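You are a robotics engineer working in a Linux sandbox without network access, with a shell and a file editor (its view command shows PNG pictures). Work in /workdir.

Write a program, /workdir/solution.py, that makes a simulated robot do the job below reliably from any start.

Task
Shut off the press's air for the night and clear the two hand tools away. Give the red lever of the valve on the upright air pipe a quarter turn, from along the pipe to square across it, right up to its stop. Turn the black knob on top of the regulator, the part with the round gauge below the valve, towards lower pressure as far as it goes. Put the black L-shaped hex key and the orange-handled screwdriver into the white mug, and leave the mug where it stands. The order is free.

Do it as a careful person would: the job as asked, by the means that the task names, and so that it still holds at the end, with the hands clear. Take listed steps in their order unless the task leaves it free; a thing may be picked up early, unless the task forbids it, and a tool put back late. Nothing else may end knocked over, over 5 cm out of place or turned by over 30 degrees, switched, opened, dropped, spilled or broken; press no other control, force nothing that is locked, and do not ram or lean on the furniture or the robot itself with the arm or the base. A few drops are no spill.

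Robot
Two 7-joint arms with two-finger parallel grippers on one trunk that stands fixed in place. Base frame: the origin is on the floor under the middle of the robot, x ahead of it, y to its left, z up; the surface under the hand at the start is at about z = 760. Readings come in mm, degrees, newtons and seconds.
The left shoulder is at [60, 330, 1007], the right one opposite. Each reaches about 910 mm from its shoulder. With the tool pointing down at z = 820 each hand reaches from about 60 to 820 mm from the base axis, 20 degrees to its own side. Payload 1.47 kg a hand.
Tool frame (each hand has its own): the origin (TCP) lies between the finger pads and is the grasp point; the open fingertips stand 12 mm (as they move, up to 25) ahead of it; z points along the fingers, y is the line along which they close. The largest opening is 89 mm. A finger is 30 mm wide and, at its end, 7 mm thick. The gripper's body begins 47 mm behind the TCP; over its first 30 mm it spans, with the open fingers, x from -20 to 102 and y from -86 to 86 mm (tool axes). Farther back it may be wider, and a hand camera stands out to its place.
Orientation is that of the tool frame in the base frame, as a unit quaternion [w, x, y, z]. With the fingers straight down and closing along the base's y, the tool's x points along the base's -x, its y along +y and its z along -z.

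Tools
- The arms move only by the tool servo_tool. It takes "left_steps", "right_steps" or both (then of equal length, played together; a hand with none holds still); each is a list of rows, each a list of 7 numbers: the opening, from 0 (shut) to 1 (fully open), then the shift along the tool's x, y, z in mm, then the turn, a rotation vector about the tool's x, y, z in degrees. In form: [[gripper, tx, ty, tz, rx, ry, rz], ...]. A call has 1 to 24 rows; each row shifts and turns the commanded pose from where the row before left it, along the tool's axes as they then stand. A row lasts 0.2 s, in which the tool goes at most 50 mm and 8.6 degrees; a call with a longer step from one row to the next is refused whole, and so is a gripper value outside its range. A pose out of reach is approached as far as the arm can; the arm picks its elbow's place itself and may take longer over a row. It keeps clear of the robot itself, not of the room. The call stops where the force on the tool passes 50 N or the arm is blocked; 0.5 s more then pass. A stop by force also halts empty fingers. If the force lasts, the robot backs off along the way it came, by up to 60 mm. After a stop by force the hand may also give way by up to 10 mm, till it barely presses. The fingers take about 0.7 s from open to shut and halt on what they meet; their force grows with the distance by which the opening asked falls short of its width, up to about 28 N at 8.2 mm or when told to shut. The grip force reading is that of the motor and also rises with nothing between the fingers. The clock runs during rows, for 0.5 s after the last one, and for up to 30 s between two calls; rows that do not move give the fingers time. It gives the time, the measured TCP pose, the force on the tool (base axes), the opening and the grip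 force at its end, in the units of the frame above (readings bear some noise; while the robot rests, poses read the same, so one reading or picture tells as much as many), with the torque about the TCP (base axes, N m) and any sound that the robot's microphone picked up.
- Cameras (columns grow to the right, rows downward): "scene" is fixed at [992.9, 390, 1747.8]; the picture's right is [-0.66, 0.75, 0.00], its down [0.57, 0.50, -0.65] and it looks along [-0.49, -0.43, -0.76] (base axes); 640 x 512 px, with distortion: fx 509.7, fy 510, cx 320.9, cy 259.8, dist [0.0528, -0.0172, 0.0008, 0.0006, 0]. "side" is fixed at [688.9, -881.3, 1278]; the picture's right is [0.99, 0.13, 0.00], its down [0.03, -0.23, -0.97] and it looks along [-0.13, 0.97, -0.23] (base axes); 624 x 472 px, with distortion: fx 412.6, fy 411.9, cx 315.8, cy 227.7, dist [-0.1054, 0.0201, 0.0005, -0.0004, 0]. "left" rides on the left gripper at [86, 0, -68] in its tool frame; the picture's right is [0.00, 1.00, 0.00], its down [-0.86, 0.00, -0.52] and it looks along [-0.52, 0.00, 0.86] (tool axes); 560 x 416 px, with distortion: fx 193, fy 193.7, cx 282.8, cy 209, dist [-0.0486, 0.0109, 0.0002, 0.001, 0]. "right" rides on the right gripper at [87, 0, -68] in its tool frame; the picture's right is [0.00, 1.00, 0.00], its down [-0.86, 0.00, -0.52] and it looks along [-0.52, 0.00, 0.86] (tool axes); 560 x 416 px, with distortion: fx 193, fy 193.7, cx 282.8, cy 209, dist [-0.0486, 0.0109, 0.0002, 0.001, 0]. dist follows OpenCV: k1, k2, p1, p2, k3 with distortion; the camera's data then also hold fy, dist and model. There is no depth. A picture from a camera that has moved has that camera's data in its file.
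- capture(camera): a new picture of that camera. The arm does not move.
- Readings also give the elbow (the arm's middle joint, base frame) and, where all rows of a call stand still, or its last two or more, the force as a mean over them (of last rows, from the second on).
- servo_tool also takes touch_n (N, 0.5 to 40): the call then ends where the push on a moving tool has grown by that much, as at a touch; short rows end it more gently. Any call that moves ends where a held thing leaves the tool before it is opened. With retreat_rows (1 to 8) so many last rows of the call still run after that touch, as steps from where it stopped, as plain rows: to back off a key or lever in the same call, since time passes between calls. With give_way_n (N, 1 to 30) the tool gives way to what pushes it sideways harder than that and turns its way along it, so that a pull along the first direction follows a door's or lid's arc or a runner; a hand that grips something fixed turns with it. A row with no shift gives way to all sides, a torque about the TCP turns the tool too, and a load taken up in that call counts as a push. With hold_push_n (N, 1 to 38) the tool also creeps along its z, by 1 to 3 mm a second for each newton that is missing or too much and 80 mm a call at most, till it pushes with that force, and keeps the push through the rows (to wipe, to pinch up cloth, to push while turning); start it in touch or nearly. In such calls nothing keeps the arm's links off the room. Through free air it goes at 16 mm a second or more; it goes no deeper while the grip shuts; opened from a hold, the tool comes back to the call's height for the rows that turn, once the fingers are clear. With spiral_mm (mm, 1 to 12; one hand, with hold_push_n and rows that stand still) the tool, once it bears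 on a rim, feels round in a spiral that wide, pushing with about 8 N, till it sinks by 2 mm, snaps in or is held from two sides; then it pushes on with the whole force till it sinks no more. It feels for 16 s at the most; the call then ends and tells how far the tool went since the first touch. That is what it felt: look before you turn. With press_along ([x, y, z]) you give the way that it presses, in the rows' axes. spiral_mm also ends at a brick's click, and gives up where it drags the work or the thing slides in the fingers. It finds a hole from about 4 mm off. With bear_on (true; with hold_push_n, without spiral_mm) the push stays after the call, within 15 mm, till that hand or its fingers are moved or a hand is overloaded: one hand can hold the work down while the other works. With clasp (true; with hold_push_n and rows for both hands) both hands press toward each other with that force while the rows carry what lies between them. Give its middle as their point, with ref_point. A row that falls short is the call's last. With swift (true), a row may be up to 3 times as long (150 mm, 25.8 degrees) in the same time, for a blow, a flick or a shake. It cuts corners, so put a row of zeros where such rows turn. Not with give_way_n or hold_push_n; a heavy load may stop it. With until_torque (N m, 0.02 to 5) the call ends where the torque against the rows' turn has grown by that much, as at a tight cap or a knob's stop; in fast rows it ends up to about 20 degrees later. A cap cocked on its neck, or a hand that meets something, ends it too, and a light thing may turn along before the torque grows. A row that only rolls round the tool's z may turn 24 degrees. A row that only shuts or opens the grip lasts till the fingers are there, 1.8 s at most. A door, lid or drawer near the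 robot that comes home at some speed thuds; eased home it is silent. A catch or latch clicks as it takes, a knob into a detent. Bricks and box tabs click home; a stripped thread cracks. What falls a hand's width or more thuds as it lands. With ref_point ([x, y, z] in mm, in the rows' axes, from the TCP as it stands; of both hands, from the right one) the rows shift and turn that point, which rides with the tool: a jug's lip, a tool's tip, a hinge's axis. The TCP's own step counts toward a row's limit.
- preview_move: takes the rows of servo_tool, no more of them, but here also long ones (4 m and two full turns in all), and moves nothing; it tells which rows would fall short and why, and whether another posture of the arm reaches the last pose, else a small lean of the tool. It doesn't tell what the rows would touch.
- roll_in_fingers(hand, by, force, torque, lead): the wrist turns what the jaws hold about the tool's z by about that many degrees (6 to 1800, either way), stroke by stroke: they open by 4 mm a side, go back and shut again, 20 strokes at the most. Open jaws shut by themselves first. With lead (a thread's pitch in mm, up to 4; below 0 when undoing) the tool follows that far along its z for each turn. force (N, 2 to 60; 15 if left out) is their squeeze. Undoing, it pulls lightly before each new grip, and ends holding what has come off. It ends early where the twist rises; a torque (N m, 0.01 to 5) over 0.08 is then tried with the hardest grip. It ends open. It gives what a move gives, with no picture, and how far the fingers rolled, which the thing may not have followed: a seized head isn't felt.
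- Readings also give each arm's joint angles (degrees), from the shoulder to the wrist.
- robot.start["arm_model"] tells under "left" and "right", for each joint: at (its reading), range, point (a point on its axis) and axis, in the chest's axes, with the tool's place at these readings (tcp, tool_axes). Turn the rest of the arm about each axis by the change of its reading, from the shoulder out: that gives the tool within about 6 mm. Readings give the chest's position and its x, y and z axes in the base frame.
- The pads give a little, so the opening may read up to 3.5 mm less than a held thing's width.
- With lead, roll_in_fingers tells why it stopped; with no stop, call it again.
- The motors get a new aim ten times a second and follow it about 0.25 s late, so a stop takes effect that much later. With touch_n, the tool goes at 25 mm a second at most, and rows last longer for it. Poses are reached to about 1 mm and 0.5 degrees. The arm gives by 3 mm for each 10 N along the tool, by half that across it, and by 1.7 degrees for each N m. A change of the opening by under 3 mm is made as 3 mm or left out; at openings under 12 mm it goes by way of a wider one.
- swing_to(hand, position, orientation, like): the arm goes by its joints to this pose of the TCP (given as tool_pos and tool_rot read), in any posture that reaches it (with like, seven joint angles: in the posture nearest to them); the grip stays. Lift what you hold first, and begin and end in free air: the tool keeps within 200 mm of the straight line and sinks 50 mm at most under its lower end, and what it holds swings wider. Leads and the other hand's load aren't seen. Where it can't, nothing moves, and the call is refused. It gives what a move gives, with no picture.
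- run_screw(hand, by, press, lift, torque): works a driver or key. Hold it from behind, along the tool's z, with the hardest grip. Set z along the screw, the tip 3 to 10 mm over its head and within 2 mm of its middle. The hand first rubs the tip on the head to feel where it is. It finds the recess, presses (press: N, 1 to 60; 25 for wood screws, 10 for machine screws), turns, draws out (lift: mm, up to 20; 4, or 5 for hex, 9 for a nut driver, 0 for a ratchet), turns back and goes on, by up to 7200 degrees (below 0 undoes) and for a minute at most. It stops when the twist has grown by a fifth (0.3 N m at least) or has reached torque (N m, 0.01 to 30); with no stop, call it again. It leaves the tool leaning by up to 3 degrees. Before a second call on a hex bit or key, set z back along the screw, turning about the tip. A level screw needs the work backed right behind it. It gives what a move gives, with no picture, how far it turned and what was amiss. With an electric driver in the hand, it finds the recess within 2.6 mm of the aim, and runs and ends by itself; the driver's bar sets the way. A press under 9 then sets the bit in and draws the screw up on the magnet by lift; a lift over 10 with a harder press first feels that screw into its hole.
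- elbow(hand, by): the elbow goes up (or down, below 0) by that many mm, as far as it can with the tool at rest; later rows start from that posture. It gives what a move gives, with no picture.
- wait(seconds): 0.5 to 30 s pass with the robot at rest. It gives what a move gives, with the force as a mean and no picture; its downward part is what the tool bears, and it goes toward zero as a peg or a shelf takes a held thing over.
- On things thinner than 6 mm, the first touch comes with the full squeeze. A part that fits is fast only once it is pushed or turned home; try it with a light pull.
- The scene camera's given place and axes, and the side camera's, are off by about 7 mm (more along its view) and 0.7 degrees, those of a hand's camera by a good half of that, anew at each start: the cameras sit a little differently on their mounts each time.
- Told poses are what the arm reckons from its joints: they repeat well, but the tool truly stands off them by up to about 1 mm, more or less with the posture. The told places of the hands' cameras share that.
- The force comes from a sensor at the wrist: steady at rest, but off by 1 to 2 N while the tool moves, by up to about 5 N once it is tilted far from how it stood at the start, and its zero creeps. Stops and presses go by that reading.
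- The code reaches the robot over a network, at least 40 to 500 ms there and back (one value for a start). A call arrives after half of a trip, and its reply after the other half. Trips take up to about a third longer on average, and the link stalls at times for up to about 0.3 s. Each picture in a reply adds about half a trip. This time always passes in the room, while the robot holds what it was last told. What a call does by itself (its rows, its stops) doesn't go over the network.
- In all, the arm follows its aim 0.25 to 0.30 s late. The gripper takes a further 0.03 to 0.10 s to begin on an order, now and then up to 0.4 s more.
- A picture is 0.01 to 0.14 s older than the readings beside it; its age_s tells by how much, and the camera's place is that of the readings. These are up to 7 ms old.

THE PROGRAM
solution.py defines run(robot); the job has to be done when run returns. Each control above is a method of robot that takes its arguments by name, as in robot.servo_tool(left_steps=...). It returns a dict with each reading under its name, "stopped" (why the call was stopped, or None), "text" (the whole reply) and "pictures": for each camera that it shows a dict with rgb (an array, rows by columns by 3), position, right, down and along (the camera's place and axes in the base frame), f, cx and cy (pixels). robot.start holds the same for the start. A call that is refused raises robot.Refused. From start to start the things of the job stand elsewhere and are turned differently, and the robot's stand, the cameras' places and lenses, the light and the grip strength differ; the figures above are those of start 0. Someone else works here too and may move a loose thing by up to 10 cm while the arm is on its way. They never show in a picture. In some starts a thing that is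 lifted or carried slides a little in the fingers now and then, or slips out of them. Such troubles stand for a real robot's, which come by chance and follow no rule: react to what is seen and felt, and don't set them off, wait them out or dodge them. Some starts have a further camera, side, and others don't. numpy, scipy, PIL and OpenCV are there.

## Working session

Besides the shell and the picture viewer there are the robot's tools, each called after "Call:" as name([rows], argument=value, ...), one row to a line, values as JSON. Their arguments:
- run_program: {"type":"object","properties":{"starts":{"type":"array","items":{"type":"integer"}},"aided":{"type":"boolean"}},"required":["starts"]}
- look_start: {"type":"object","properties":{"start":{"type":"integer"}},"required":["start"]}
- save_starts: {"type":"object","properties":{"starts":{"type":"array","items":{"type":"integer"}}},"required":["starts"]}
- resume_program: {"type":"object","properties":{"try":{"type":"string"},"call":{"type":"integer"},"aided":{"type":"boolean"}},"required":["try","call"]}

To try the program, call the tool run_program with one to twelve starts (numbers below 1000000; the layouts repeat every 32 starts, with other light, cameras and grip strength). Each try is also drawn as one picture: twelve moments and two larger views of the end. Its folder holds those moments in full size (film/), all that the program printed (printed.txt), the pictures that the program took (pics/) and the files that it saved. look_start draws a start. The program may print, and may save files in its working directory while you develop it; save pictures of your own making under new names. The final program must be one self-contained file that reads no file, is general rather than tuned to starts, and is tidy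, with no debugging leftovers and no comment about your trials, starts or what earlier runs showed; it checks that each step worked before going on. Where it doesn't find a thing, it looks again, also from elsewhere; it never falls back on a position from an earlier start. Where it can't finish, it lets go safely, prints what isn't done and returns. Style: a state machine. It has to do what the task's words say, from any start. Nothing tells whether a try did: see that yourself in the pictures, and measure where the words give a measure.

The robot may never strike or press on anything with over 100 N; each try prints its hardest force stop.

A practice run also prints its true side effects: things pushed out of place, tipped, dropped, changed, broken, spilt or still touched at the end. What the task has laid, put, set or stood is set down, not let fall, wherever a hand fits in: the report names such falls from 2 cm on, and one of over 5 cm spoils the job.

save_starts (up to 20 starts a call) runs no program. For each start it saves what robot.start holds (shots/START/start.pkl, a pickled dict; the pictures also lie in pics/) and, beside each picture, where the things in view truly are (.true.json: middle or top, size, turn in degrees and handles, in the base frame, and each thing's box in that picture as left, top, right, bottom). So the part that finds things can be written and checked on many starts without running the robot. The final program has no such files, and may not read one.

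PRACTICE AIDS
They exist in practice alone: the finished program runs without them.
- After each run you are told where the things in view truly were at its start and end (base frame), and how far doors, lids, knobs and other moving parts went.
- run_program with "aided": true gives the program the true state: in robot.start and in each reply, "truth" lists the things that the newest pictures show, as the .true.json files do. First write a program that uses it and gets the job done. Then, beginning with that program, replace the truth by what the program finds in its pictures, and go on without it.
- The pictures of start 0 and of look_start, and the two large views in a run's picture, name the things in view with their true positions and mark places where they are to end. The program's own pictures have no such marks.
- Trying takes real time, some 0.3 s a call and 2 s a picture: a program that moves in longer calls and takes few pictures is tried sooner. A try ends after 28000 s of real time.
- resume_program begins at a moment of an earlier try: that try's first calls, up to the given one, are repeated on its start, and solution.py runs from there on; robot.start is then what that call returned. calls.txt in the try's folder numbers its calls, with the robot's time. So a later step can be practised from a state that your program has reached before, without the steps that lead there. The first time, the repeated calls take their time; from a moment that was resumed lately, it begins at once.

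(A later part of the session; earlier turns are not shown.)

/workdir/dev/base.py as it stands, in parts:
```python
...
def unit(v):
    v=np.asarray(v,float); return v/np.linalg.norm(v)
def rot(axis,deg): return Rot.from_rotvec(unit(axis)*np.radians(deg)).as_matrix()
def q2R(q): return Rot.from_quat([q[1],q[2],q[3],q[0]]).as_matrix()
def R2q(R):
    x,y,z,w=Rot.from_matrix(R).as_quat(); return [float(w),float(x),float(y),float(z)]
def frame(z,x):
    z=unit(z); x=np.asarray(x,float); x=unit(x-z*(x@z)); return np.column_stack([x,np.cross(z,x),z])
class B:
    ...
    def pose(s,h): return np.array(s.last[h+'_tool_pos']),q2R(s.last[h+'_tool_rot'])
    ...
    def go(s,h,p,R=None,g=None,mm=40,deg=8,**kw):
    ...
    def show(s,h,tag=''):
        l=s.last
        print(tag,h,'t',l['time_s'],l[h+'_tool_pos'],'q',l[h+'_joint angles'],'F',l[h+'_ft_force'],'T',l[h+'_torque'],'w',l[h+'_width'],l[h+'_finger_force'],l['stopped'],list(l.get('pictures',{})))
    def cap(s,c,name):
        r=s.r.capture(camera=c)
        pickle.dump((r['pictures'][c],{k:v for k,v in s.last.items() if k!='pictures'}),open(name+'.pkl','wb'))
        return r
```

View /workdir/runs/003_start0/film.png

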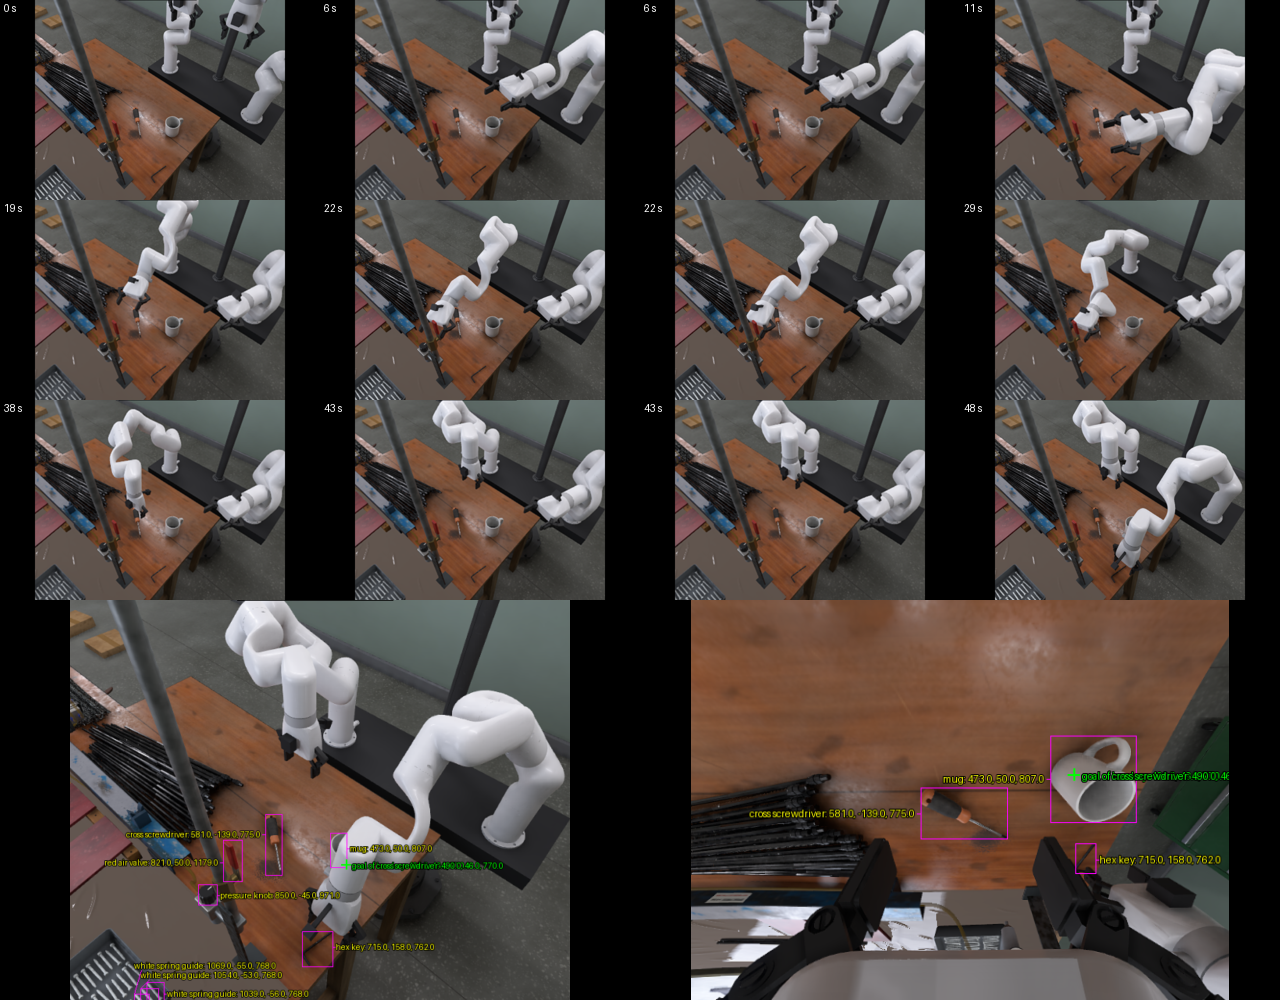

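View /workdir/v/h.png

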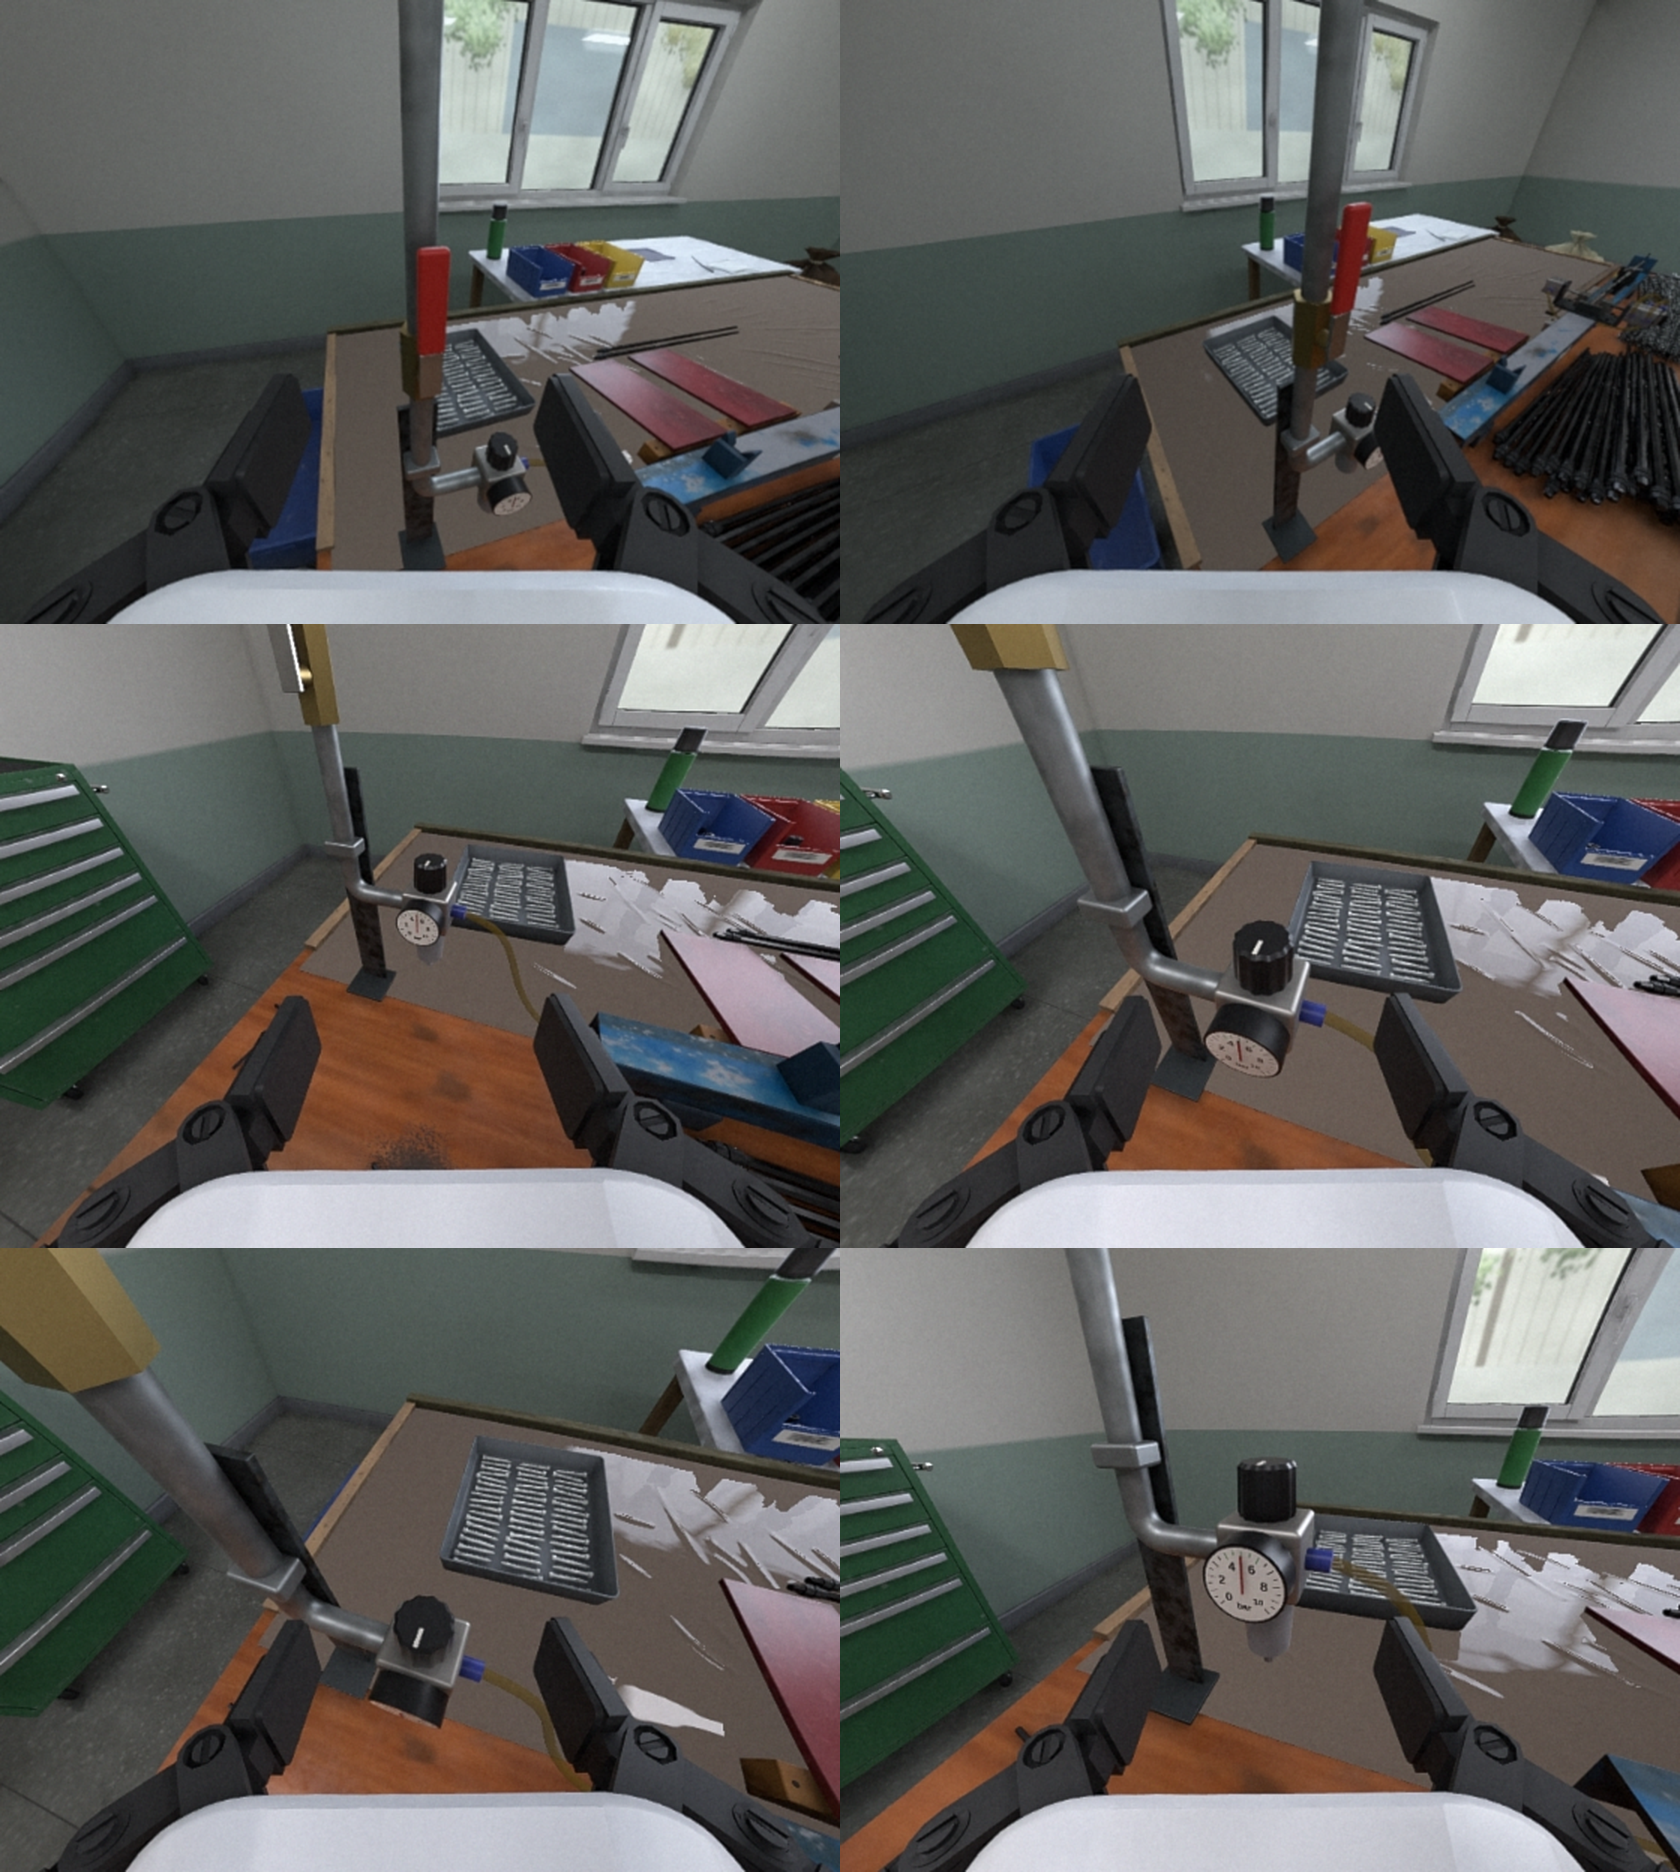

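```bash
cd /workdir; python3 -c "
from PIL import Image
import pickle
im=Image.new('RGB',(840*2,624*2))
for j,n in enumerate(['a8','a9','a10','a5t']):
    p=pickle.load(open(f'runs/003_start0/{n}.pkl','rb'))[0]
    I=Image.fromarray(p['rgb'])
    if n=='a5t': I=I.crop((200,150,520,388))
    im.paste(I.resize((840,624),Image.LANCZOS),(840*(j%2),624*(j//2)))
im.save('v/h2.png')
"
```

```text
(no output)
```

View /workdir/v/h2.png

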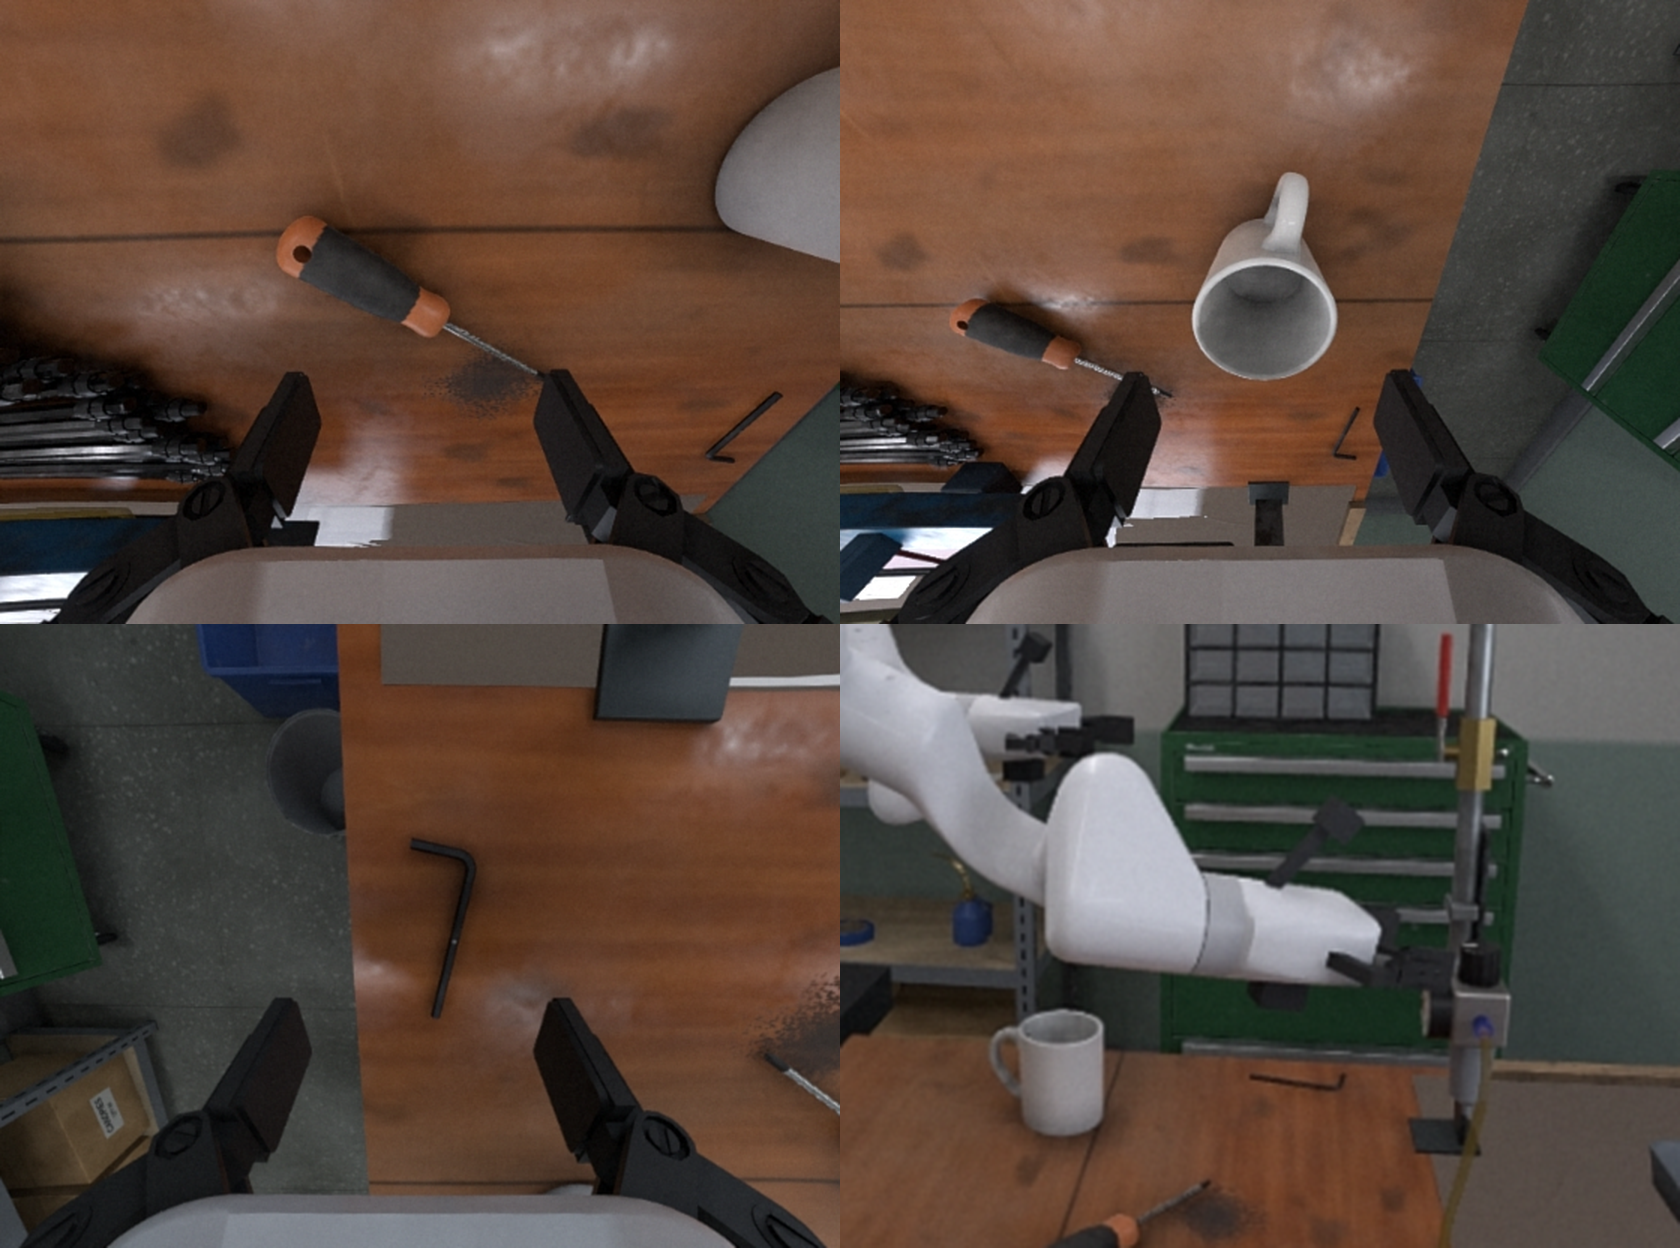

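```bash
cd /workdir; cat > dev/kin0.py <<'E'
class Arm:
    def __init__(s,start,h):
        m=start['arm_model'][h]
        C=np.array(start['chest axes']).T; c=np.array(start['chest position'])
        s.at=np.array(m['at']); s.lim=np.array(m['range'])
        s.pt=np.array(m['point'])@C.T+c; s.ax=np.array([unit(a) for a in m['axis']])@C.T
        s.tcp=C@np.array(m['tcp'])+c; s.R=C@np.array(m['tool_axes']).T
    def fk(s,q):
        R=np.eye(3);t=np.zeros(3);P=[];A=[]
        for i in range(7):
            P.append(R@s.pt[i]+t);A.append(R@s.ax[i])
            Ri=rot(s.ax[i],q[i]-s.at[i]); t=R@(s.pt[i]-Ri@s.pt[i])+t; R=R@Ri
        return R@s.tcp+t,R@s.R,np.array(P),np.array(A)
    def ik(s,p,R,q):
        q=np.array(q,float)
        for it in range(200):
            p0,R0,P,A=s.fk(q)
            e=np.r_[(p-p0)/200,Rot.from_matrix(R@R0.T).as_rotvec()]
            if np.linalg.norm(e)<1e-4: return q
            J=np.vstack([np.cross(A,p0-P).T/200,A.T])
            d=J.T@np.linalg.solve(J@J.T+1e-3*np.eye(6),e)
            d*=min(1,0.3/np.abs(d).max())
            q=np.clip(q+np.degrees(d),s.lim[:,0],s.lim[:,1])
E
cat dev/base.py dev/kin0.py > dev/t.py; cat >> dev/t.py <<'E'
np.set_printoptions(precision=2,suppress=True,linewidth=160)
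for st in (0,5):
  s=pickle.load(open(f'shots/{st}/start.pkl','rb'))
  for h in('left','right'):
    a=Arm(s,h)
    p,R,P,A=a.fk(np.zeros(7)); print(h,p,R.round(3).tolist());print(np.c_[P,A*100])
s=pickle.load(open(f'shots/0/start.pkl','rb'))
a=Arm(s,'right')
print(a.fk([-42.4, 61.0, 83.7, 104.4, -62.6, 77.5, -122.5])[0], [569.5, -150.0, 858.9])
print(a.fk([61.1, 49.4, -53.1, 86.7, 165.7, 23.1, -129.8])[0], [789.5, -66.7, 989.3])
a=Arm(s,'left')
print(a.fk([22.7, 32.0, -29.6, 93.0, -44.4, -51.0, 49.6])[0], [760.7, 148.0, 1170.2])
E
python3 dev/t.py
```

```text
left [ -40.91  330.09 1889.27] [[-1.0, -0.0, 0.0], [0.0, -1.0, 0.0], [0.0, 0.0, 1.0]]
[[  60.07  330.09 1007.      0.      0.   -100.  ]
 [  60.07  330.09 1007.      0.02  100.      0.  ]
 [  60.14  330.09 1299.99   -0.     -0.   -100.  ]
 [ 112.6   330.07 1300.      0.02  100.     -0.  ]
 [  35.15  330.13 1642.45   -0.01   -0.01 -100.  ]
 [  35.15  330.13 1642.45    0.02  100.     -0.01]
 [ -40.93  330.1  1739.47   -0.01   -0.01 -100.  ]]
right [ -40.94 -329.86 1889.22] [[-1.0, -0.0, 0.0], [0.0, -1.0, -0.0], [0.0, -0.0, 1.0]]
[[  59.93 -329.91 1007.      0.      0.    100.  ]
 [  59.93 -329.91 1007.      0.01  100.      0.  ]
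 [  59.98 -329.95 1300.      0.01    0.01  100.  ]
 [ 112.47 -329.92 1299.95    0.    100.     -0.  ]
 [  34.99 -329.88 1642.48    0.01    0.    100.  ]
 [  34.99 -329.88 1642.48    0.    100.      0.01]
 [ -40.98 -329.9  1739.42    0.     -0.    100.  ]]
left [ -40.95  330.07 1889.23] [[-1.0, -0.0, 0.0], [0.0, -1.0, -0.0], [0.0, -0.0, 1.0]]
[[  60.07  330.09 1006.9     0.      0.   -100.  ]
 [  60.07  330.09 1006.9     0.02  100.      0.  ]
 [  60.1   330.07 1299.93    0.      0.   -100.  ]
 [ 112.51  330.06 1299.92    0.02  100.     -0.  ]
 [  35.06  330.1  1642.49    0.     -0.   -100.  ]
 [  35.06  330.1  1642.49    0.02  100.      0.  ]
 [ -40.94  330.08 1739.43   -0.      0.   -100.  ]]
right [ -41.32 -329.79 1889.28] [[-1.0, -0.0, -0.0], [0.0, -1.0, 0.0], [-0.0, 0.0, 1.0]]
[[  59.93 -329.91 1006.9     0.      0.    100.  ]
 [  59.93 -329.91 1006.9     0.02  100.      0.  ]
 [  59.88 -329.89 1299.87   -0.01   -0.    100.  ]
 [ 112.37 -329.9  1299.91    0.02  100.     -0.  ]
 [  34.81 -329.91 1642.46   -0.02    0.01  100.  ]
 [  34.81 -329.91 1642.46    0.02  100.     -0.01]
 [ -41.26 -329.85 1739.48   -0.01    0.02  100.  ]]
[ 569.45 -149.92  858.94] [569.5, -150.0, 858.9]
[789.42 -67.13 989.19] [789.5, -66.7, 989.3]
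[ 760.53  148.42 1170.65] [760.7, 148.0, 1170.2]
```

```bash
cd /workdir; cat > dev/e2.py <<'E'
def sw(b,A,h,p,R,q0):
    q=A[h].ik(np.array(p,float),R,q0)
    print('want',h,p,None if q is None else q.round(1))
    t=time.time()
    try:
        b.last=b.r.swing_to(hand=h,position=[float(x) for x in p],orientation=R2q(R),**({} if q is None else dict(like=[float(x) for x in q])))
        b.show(h,'sw %.1f'%(time.time()-t)); print('   ',[ (k,v) for k,v in b.last.items() if k not in b.r.start])
    except b.r.Refused as e: print('refused',e)
def run(robot):
    b=B(robot); A={h:Arm(robot.start,h) for h in('left','right')}
    J=lambda h:b.last[h+'_joint angles']
    # right camera looks along +y
    Rr=frame([0,np.cos(.543),np.sin(.543)],[0,0,1])
    sw(b,A,'right',[450,-200,1150],frame([0,1,0.0],[0,0,1]),J('right'))
    sw(b,A,'left',[450,20,1080],frame([0,0,-1],[-1,0,0]),J('left'))
    b.cap('right','g1')
    b.go('left',[450,20,1080],frame([0,0,-1],[0,1,0])); b.cap('right','g2')
    b.go('left',[450,20,1080],g=0.5); b.cap('right','g3'); b.cap('left','s5')
    b.go('left',[450,20,1080],g=0.25); b.cap('right','g4'); b.cap('left','s25')
    b.go('left',[450,20,1080],g=0.0); b.cap('right','g5'); b.cap('left','s0')
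    b.go('left',[450,20,1080],frame([0,0,-1],[-1,0,0])); b.cap('right','g6')
    sw(b,A,'right',[350,-300,1200],frame([0,0,-1],[-1,0,0]),J('right'))
    b.cap('side','g7'); b.cap('scene','g8')
    sw(b,A,'left',[700,100,1150],frame([1,-0.3,0],[0,0,1]),[40,20,0,90,0,-30,0])
    b.cap('side','g9'); b.cap('scene','g10')
    for i in range(3): b.go('left',[700+10*(i%2),100,1150])
    sw(b,A,'left',[700,100,1150],frame([1,-0.3,0],[0,0,1]),[0,40,60,90,60,-30,-60])
    for i in range(3): b.go('left',[700+10*(i%2),100,1150])
    b.go('left',[600,200,1150]); b.go('left',[700,100,1150])
    sw(b,A,'left',[700,100,1150],frame([1,-0.3,0],[0,0,1]),[20,20,0,90,90,30,-90])
    for i in range(3): b.go('left',[700+10*(i%2),100,1150])
    b.go('left',[600,200,1150]); b.go('left',[700,100,1150])
    # reach limit
    for x in (880,900,920,930,940,950,960,970):
        b.go('left',[x,330,1050],frame([1,0,-0.25],[0,0,1])); print(np.linalg.norm(b.pose('left')[0]-[60,330,1007]))
    b.go('left',[700,330,1050])
    sw(b,A,'left',[960,330,1050],frame([1,0,-0.25],[0,0,1]),J('left'))
    b.go('left',[700,330,1050])
    sw(b,A,'left',[473,50,800],frame([0,0,-1],[-1,0,0]),J('left')) if 0 else 0
    sw(b,A,'left',[700,130,1300],frame([1,0,0],[0,0,1]),J('left'))
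    sw(b,A,'left',[880,150,1300],frame([1,0,0],[0,0,1]),J('left'))
E
cat dev/base.py dev/kin0.py dev/e2.py > solution.py
```

```text
(no output)
```

Call:
run_program(starts=[0])

```text
start 0: the program ran to its end; ended at 84 s after 50 calls; force stops 0; side effects: none; picture: runs/004_start0/film.png
truly, at the start (base frame, mm): red air valve middle [821.0, 50.0, 1179.0], turned to 0.0 degrees (shut 90.0, open 0.0); pressure knob middle [850.0, -45.0, 971.0], turned to 200.0 degrees (shut 0.0, open 320.0); hex key middle [715.0, 158.0, 762.0], turned -12.0 degrees; mug middle [473.0, 50.0, 807.0], turned 166.0 degrees; cross screwdriver middle [581.0, -139.0, 775.0], turned 55.0 degrees
truly, at the end (base frame, mm): red air valve middle [821.0, 50.0, 1179.0], turned to 0.0 degrees (shut 90.0, open 0.0); pressure knob middle [850.0, -45.0, 971.0], turned to 200.0 degrees (shut 0.0, open 320.0); hex key middle [715.0, 158.0, 762.0], turned -12.0 degrees; mug middle [473.0, 50.0, 807.0], turned 166.0 degrees; cross screwdriver middle [581.0, -139.0, 775.0], turned 55.0 degrees; gauge needle middle [808.0, -45.0, 937.0], turned to 135.0 degrees (shut 0.0, open 270.0)
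truly, parts that move: red air valve turns from 90 (shut) to 0 (open) degrees: 0 at the start, 0 to 0 on the way, 0 at the end; pressure knob turns from 0 (shut) to 320 (open) degrees: 200 at the start, 200 to 200 on the way, 200 at the end; gauge needle turns from 0 (shut) to 270 (open) degrees: 135 at the start, 135 to 135 on the way, 135 at the end
.09] w 0.0 21.7 None []
go left t 57.6 [599.0, 198.4, 1149.8] q [129.6, 35.1, -122.4, 135.4, 156.0, 34.6, -130.1] F [-0.9, -1.3, 1.1] T [0.06, 0.17, 0.2] w 0.0 22.6 None []
go left t 60.1 [700.8, 101.9, 1150.2] q [92.9, 32.6, -83.0, 106.8, 169.2, 24.6, -137.7] F [-0.9, -0.9, 1.3] T [0.06, 0.19, 0.16] w 0.0 22.3 None []
go left t 63.4 [880.7, 328.1, 1050.1] q [33.7, 53.7, -49.5, 68.1, 134.1, 13.1, -97.9] F [-1.1, -0.8, 1.3] T [0.05, 0.16, 0.12] w 0.0 22.2 None []
821.8331399986254
go left t 64.6 [899.9, 330.5, 1050.7] q [29.4, 57.4, -47.0, 60.8, 127.4, 11.4, -90.7] F [-0.8, -0.9, 1.4] T [0.04, 0.17, 0.13] w 0.0 22.0 None []
841.0362358424279
go left t 65.8 [920.0, 329.4, 1049.5] q [25.3, 62.5, -45.2, 52.2, 116.3, 9.7, -78.6] F [-1.0, -1.1, 1.1] T [0.05, 0.14, 0.16] w 0.0 22.3 None []
861.0497140119146
go left t 67.6 [930.1, 330.1, 1050.1] q [23.2, 65.5, -45.6, 47.6, 110.6, 9.6, -71.4] F [-0.9, -1.3, 1.4] T [0.05, 0.17, 0.18] w 0.0 22.2 None []
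871.1668209935455
go left t 68.8 [940.4, 330.9, 1050.1] q [21.1, 69.5, -47.2, 41.9, 104.5, 9.3, -62.0] F [-0.8, -1.1, 1.4] T [0.05, 0.19, 0.14] w 0.0 22.3 None []
881.4548088245931
go left t 70.0 [949.3, 329.7, 1049.5] q [18.7, 73.0, -49.4, 36.4, 99.6, 10.3, -54.0] F [-1.1, -0.9, 1.3] T [0.04, 0.16, 0.13] w 0.0 22.9 None []
890.3150172832085
go left t 71.4 [960.4, 329.6, 1050.5] q [13.0, 80.1, -56.7, 24.3, 89.3, 12.6, -35.1] F [-1.1, -1.3, 1.6] T [0.05, 0.17, 0.17] w 0.0 22.1 None []
901.4502593044166
go left t 72.6 [962.2, 330.0, 1049.8] q [8.5, 83.0, -56.8, 16.7, 79.8, 13.1, -24.6] F [-1.2, -1.2, 1.2] T [0.06, 0.12, 0.16] w 0.0 22.1 None []
903.2146367281699
go left t 76.0 [700.6, 330.0, 1050.2] q [70.0, 19.3, -72.6, 115.6, 162.0, 19.7, -145.6] F [-0.8, -1.2, 1.3] T [0.05, 0.15, 0.16] w 0.0 22.2 None []
want left [960, 330, 1050] [ 11.9  77.6 -43.3  25.6  77.6   9.2 -36.2]
sw 2.3 left t 79.2 [960.6, 330.5, 1049.9] q [11.1, 77.7, -40.7, 24.9, 74.3, 8.8, -35.4] F [-0.9, -1.2, 1.4] T [0.05, 0.17, 0.17] w 0.0 22.5 None []
    []
go left t 81.9 [699.9, 329.1, 1050.3] q [68.3, 17.4, -70.4, 115.4, 164.6, 19.0, -149.7] F [-0.9, -1.0, 1.7] T [0.05, 0.21, 0.14] w 0.0 22.2 None []
want left [700, 130, 1300] [  83.2   34.6  -83.5   75.1  175.   -11.1 -140.8]
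sw 1.3 left t 83.7 [700.0, 128.0, 1299.8] q [83.0, 34.3, -81.0, 75.1, 165.1, -11.5, -131.4] F [-0.7, -2.6, 1.6] T [0.0, 0.23, 0.35] w 0.0 22.2 None []
    []
want left [880, 150, 1300] [ 38.   61.9 -70.1  41.2  62.    9.   -4.8]
refused it found no way there; nothing moved
```

```bash
cd /workdir; d=$(ls -d runs/* | tail -1); cat $d/printed.txt | sed -e 's/ F \[.*\] w/ w/' | cut -c1-260
```

```text
want right [450, -200, 1150] [  21.7   -9.8  -38.6  129.2   76.1  100.9 -122. ]
sw 1.6 right t 2.4 [450.4, -200.2, 1150.2] q [20.6, -9.4, -37.6, 129.0, 76.3, 101.3, -121.9] w 88.8 0.1 None []
    []
want left [450, 20, 1080] [  47.6    4.    -9.5   93.7    0.7   82.3 -142. ]
sw 1.2 left t 4.4 [450.3, 20.0, 1079.5] q [45.5, 4.0, -7.4, 93.7, 0.5, 82.4, -142.0] w 88.8 0.1 None []
    []
go left t 9.9 [450.6, 19.8, 1079.9] q [-4.9, 84.9, 137.1, 86.6, -86.1, 137.0, -175.4] w 88.8 0.1 None []
go left t 11.9 [449.3, 20.7, 1080.2] q [-5.0, 84.7, 137.0, 86.8, -85.8, 137.0, -175.1] w 43.9 0.1 None []
go left t 13.9 [449.9, 19.7, 1080.1] q [-4.9, 84.6, 136.9, 86.6, -85.9, 136.9, -175.2] w 22.1 0.1 None []
go left t 16.2 [449.8, 19.8, 1080.2] q [-4.9, 84.6, 136.9, 86.6, -85.9, 136.9, -175.2] w 0.0 22.6 None []
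go left t 20.2 [450.5, 20.7, 1079.9] q [-5.9, 83.7, 135.6, 86.4, -84.5, 135.8, -94.6] w 0.0 22.4 None []
want right [350, -300, 1200] [  32.5  -31.2  -15.8  105.    -8.4  105.  -163.3]
sw 2.1 right t 23.4 [350.0, -299.7, 1199.9] q [32.0, -31.2, -15.6, 105.1, -8.2, 104.9, -163.7] w 88.8 0.0 None []
    []
want left [700, 100, 1150] [ 31.2  18.6 -10.6 118.2   6.1 -46.3  -0.9]
sw 4.7 left t 30.8 [699.5, 99.9, 1150.1] q [76.4, 66.8, -98.1, 114.1, -22.7, -55.6, 87.0] w 0.0 22.7 None []
    []
go left t 32.8 [700.4, 100.5, 1150.1] q [76.2, 66.7, -97.9, 113.9, -22.7, -55.6, 87.0] w 0.0 22.3 None []
go left t 33.9 [709.7, 99.1, 1149.4] q [74.6, 66.6, -96.9, 111.7, -22.4, -54.8, 86.9] w 0.0 21.6 None []
go left t 34.9 [700.6, 100.2, 1150.4] q [76.3, 66.2, -97.6, 114.0, -22.7, -55.4, 86.3] w 0.0 21.9 None []
want left [700, 100, 1150] [-28.3  37.1  70.2 114.9  21.2 -53.4 -49.5]
sw 3.1 left t 39.2 [699.9, 99.3, 1150.1] q [-26.7, 34.5, 66.6, 115.4, 20.1, -52.3, -45.4] w 0.0 22.2 None []
    []
go left t 40.3 [699.6, 100.7, 1150.2] q [-27.1, 34.3, 66.7, 115.6, 20.0, -52.3, -45.1] w 0.0 22.7 None []
go left t 41.3 [710.9, 99.8, 1149.3] q [-25.4, 35.6, 65.1, 113.0, 19.7, -51.2, -46.0] w 0.0 22.0 None []
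go left t 42.5 [699.8, 99.9, 1149.8] q [-26.5, 34.0, 66.1, 115.5, 20.2, -52.2, -44.9] w 0.0 21.8 None []
go left t 44.9 [600.2, 200.1, 1150.9] q [-78.3, 24.5, 101.5, 145.0, 8.6, -53.1, -29.5] w 0.0 22.4 None []
go left t 47.4 [700.3, 100.8, 1149.9] q [-25.4, 32.4, 63.7, 115.7, 19.6, -51.7, -42.4] w 0.0 22.6 None []
want left [700, 100, 1150] [  89.1   23.2  -75.7  106.2  175.    23.1 -153. ]
sw 3.9 left t 52.7 [700.2, 100.4, 1150.1] q [90.5, 25.6, -78.0, 106.5, 172.7, 23.6, -148.4] w 0.0 22.1 None []
    []
go left t 53.7 [700.0, 99.5, 1150.2] q [91.1, 26.9, -79.0, 106.4, 172.2, 23.7, -146.5] w 0.0 22.7 None []
go left t 54.9 [710.3, 99.9, 1150.1] q [88.1, 29.3, -77.3, 104.4, 170.3, 23.8, -142.6] w 0.0 21.9 None []
go left t 55.9 [699.6, 100.6, 1149.5] q [92.5, 29.6, -81.3, 106.9, 170.4, 24.2, -141.9] w 0.0 21.7 None []
go left t 57.6 [599.0, 198.4, 1149.8] q [129.6, 35.1, -122.4, 135.4, 156.0, 34.6, -130.1] w 0.0 22.6 None []
go left t 60.1 [700.8, 101.9, 1150.2] q [92.9, 32.6, -83.0, 106.8, 169.2, 24.6, -137.7] w 0.0 22.3 None []
go left t 63.4 [880.7, 328.1, 1050.1] q [33.7, 53.7, -49.5, 68.1, 134.1, 13.1, -97.9] w 0.0 22.2 None []
821.8331399986254
go left t 64.6 [899.9, 330.5, 1050.7] q [29.4, 57.4, -47.0, 60.8, 127.4, 11.4, -90.7] w 0.0 22.0 None []
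841.0362358424279
go left t 65.8 [920.0, 329.4, 1049.5] q [25.3, 62.5, -45.2, 52.2, 116.3, 9.7, -78.6] w 0.0 22.3 None []
861.0497140119146
go left t 67.6 [930.1, 330.1, 1050.1] q [23.2, 65.5, -45.6, 47.6, 110.6, 9.6, -71.4] w 0.0 22.2 None []
871.1668209935455
go left t 68.8 [940.4, 330.9, 1050.1] q [21.1, 69.5, -47.2, 41.9, 104.5, 9.3, -62.0] w 0.0 22.3 None []
881.4548088245931
go left t 70.0 [949.3, 329.7, 1049.5] q [18.7, 73.0, -49.4, 36.4, 99.6, 10.3, -54.0] w 0.0 22.9 None []
890.3150172832085
go left t 71.4 [960.4, 329.6, 1050.5] q [13.0, 80.1, -56.7, 24.3, 89.3, 12.6, -35.1] w 0.0 22.1 None []
901.4502593044166
go left t 72.6 [962.2, 330.0, 1049.8] q [8.5, 83.0, -56.8, 16.7, 79.8, 13.1, -24.6] w 0.0 22.1 None []
903.2146367281699
go left t 76.0 [700.6, 330.0, 1050.2] q [70.0, 19.3, -72.6, 115.6, 162.0, 19.7, -145.6] w 0.0 22.2 None []
want left [960, 330, 1050] [ 11.9  77.6 -43.3  25.6  77.6   9.2 -36.2]
sw 2.3 left t 79.2 [960.6, 330.5, 1049.9] q [11.1, 77.7, -40.7, 24.9, 74.3, 8.8, -35.4] w 0.0 22.5 None []
    []
go left t 81.9 [699.9, 329.1, 1050.3] q [68.3, 17.4, -70.4, 115.4, 164.6, 19.0, -149.7] w 0.0 22.2 None []
want left [700, 130, 1300] [  83.2   34.6  -83.5   75.1  175.   -11.1 -140.8]
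sw 1.3 left t 83.7 [700.0, 128.0, 1299.8] q [83.0, 34.3, -81.0, 75.1, 165.1, -11.5, -131.4] w 0.0 22.2 None []
    []
want left [880, 150, 1300] [ 38.   61.9 -70.1  41.2  62.    9.   -4.8]
refused it found no way there; nothing moved
```

```bash
cd /workdir; cat > dev/cam0.py <<'E'
import cv2
def proj(c,P):
    P=np.atleast_2d(np.asarray(P,float))-c['position']
    X=P@np.array([c['right'],c['down'],c['along']]).T
    x=X[:,0]/X[:,2];y=X[:,1]/X[:,2]
    k1,k2,p1,p2,k3=c.get('dist',[0]*5); r2=x*x+y*y; k=1+k1*r2+k2*r2*r2+k3*r2**3
    return np.c_[c['f']*(x*k+2*p1*x*y+p2*(r2+2*x*x))+c['cx'],c.get('fy',c['f'])*(y*k+p1*(r2+2*y*y)+2*p2*x*y)+c['cy']]
def ortho(c,o,u,v,ur,vr,s=1.0):
    U,V=np.meshgrid(np.arange(ur[0],ur[1],1/s),np.arange(vr[0],vr[1],1/s))
    P=np.asarray(o)+U.reshape(-1,1)*np.asarray(u)+V.reshape(-1,1)*np.asarray(v)
    m=proj(c,P).astype(np.float32).reshape(*U.shape,2)
    return cv2.remap(c['rgb'],m[...,0],m[...,1],cv2.INTER_CUBIC)
def grid(im,ur,vr,s,step=20):
    im=im.copy(); ov=im.copy()
    for u in range(int(np.ceil(ur[0]/step))*step,int(ur[1]),step):
        x=int((u-ur[0])*s); cv2.line(ov,(x,0),(x,im.shape[0]),(255,255,0) if u==0 else (0,255,255),1); cv2.putText(im,str(u),(x+1,10),0,0.33,(255,255,0))
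    for v in range(int(np.ceil(vr[0]/step))*step,int(vr[1]),step):
        y=int((v-vr[0])*s); cv2.line(ov,(0,y),(im.shape[1],y),(255,255,0) if v==0 else (0,255,255),1); cv2.putText(im,str(v),(0,y-1),0,0.33,(255,255,0))
    return cv2.addWeighted(im,0.75,ov,0.25,0)
def gam(im,g=0.6): return (255*(im/255.)**g).astype(np.uint8)
def save(n,im): cv2.imwrite('/workdir/v/'+n+'.png',im[...,::-1])
E
cat dev/base.py dev/kin0.py dev/cam0.py > dev/d0.py; cat > dev/t.py <<'E'
from d0 import *
ims=[]
for n in ['g1','g2','g3','g4','g5','g6']:
    c,l=pickle.load(open(f'runs/004_start0/{n}.pkl','rb'))
    p=np.array(l['left_tool_pos']);R=q2R(l['left_tool_rot'])
    u=R[:,0] if n in('g1','g6') else R[:,1]
    ur=(-120,120);vr=(-230,40)
    ims.append(grid(gam(ortho(c,p,u,R[:,2],ur,vr,2.5)),ur,vr,2.5))
save('h',np.vstack([np.hstack(ims[:3]),np.hstack(ims[3:])]))
E
python3 dev/t.py
```

```text
(no output)
```

View /workdir/v/h.png

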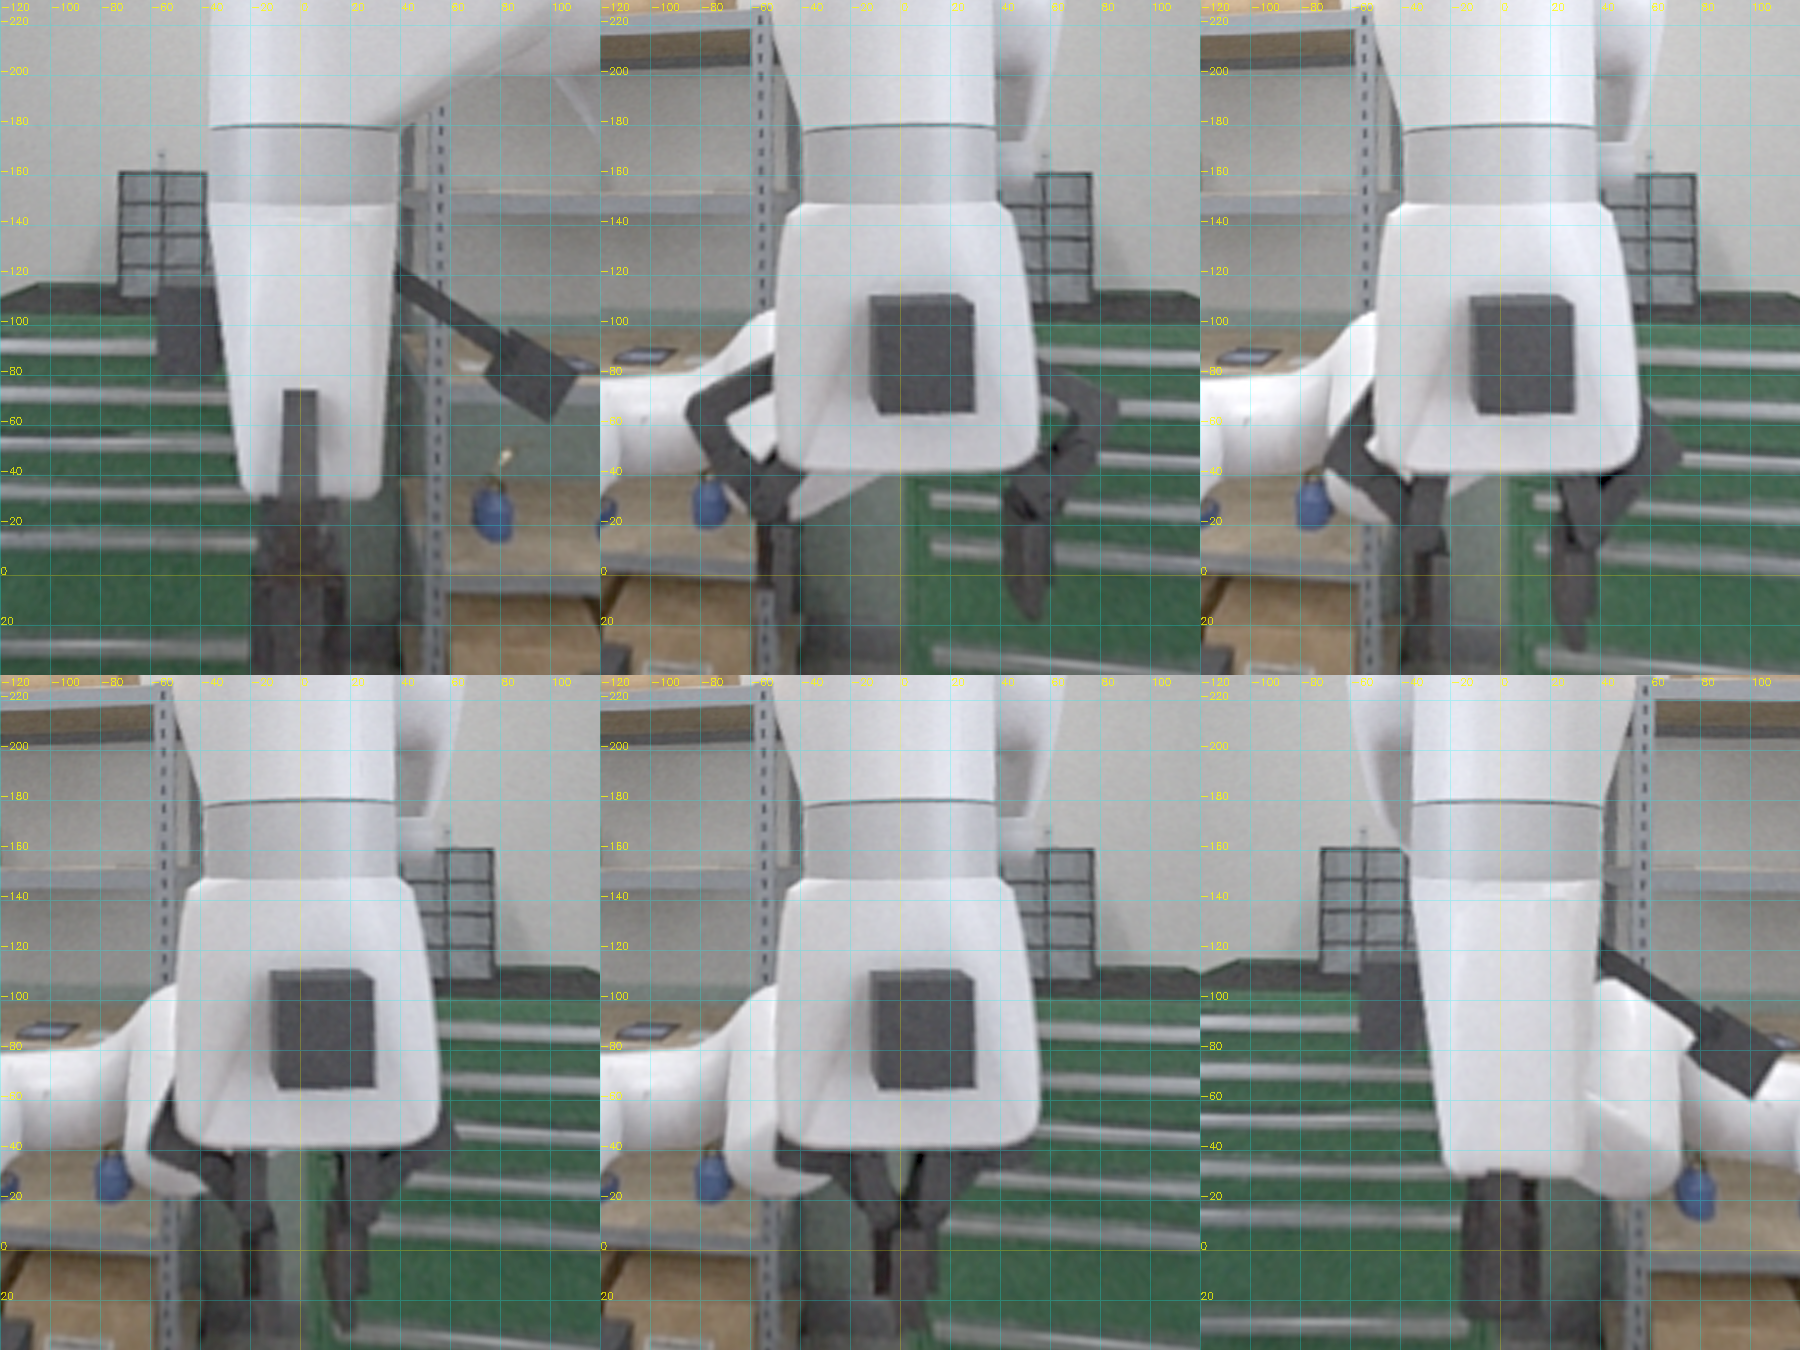

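```bash
cd /workdir; cat > dev/e3.py <<'E'
def run(robot):
    b=B(robot); A={h:Arm(robot.start,h) for h in('left','right')}
    J=lambda h:b.last[h+'_joint angles']
    def sw(h,p,R,q):
        try:
            b.last=b.r.swing_to(hand=h,position=[float(x) for x in p],orientation=R2q(R),like=[float(x) for x in q]); 
            print('ok',np.round(q),J(h),b.last['stopped'],b.last['time_s']); return True
        except b.r.Refused as e: print('refused',np.round(q),np.round(p),e)
    for k,(p,R) in enumerate([([520,-250,1100],frame([0.5,0,-1],[1,0,0])),([700,-350,1050],frame([0.6,0,-1],[1,0,0])),([650,-100,1000],frame([0.8,-0.8,-0.5],[0,0,1])),([600,-500,950],frame([1,0.4,-0.2],[0,0,1]))]):
        sw('right',p,R,A['right'].ik(np.array(p,float),R,[0,20,0,90,0,40,0])); b.cap('right',f'env{k}')
    p,R=np.array([420,-330,1400.]),frame([-0.1,1,0.45],[0,0,1])
    sw('right',p,R,A['right'].ik(p,R,[-60,20,0,90,90,90,0]))
    rng=np.random.default_rng(0); n=0; q=np.array(J('left'))
    while n<50:
        q1=q+rng.normal(0,1,7)*[40,25,50,30,60,40,60]
        if np.any(q1<A['left'].lim[:,0]+15) or np.any(q1>A['left'].lim[:,1]-15) or q1[3]<25 or q1[3]>140: continue
        p,R,P,_=A['left'].fk(q1)
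        allp=np.vstack([P[2:],p])
        if allp[:,2].min()<1080 or allp[:,0].max()>680 or allp[:,1].min()<60 or allp[:,1].max()>650 or allp[:,0].min()<0 or allp[:,2].max()>1650: continue
        if sw('left',p,R,q1):
            q=np.array(J('left')); b.cap('right',f'c{n}'); n+=1
E
cat dev/base.py dev/kin0.py dev/e3.py > solution.py
```

```text
(no output)
```

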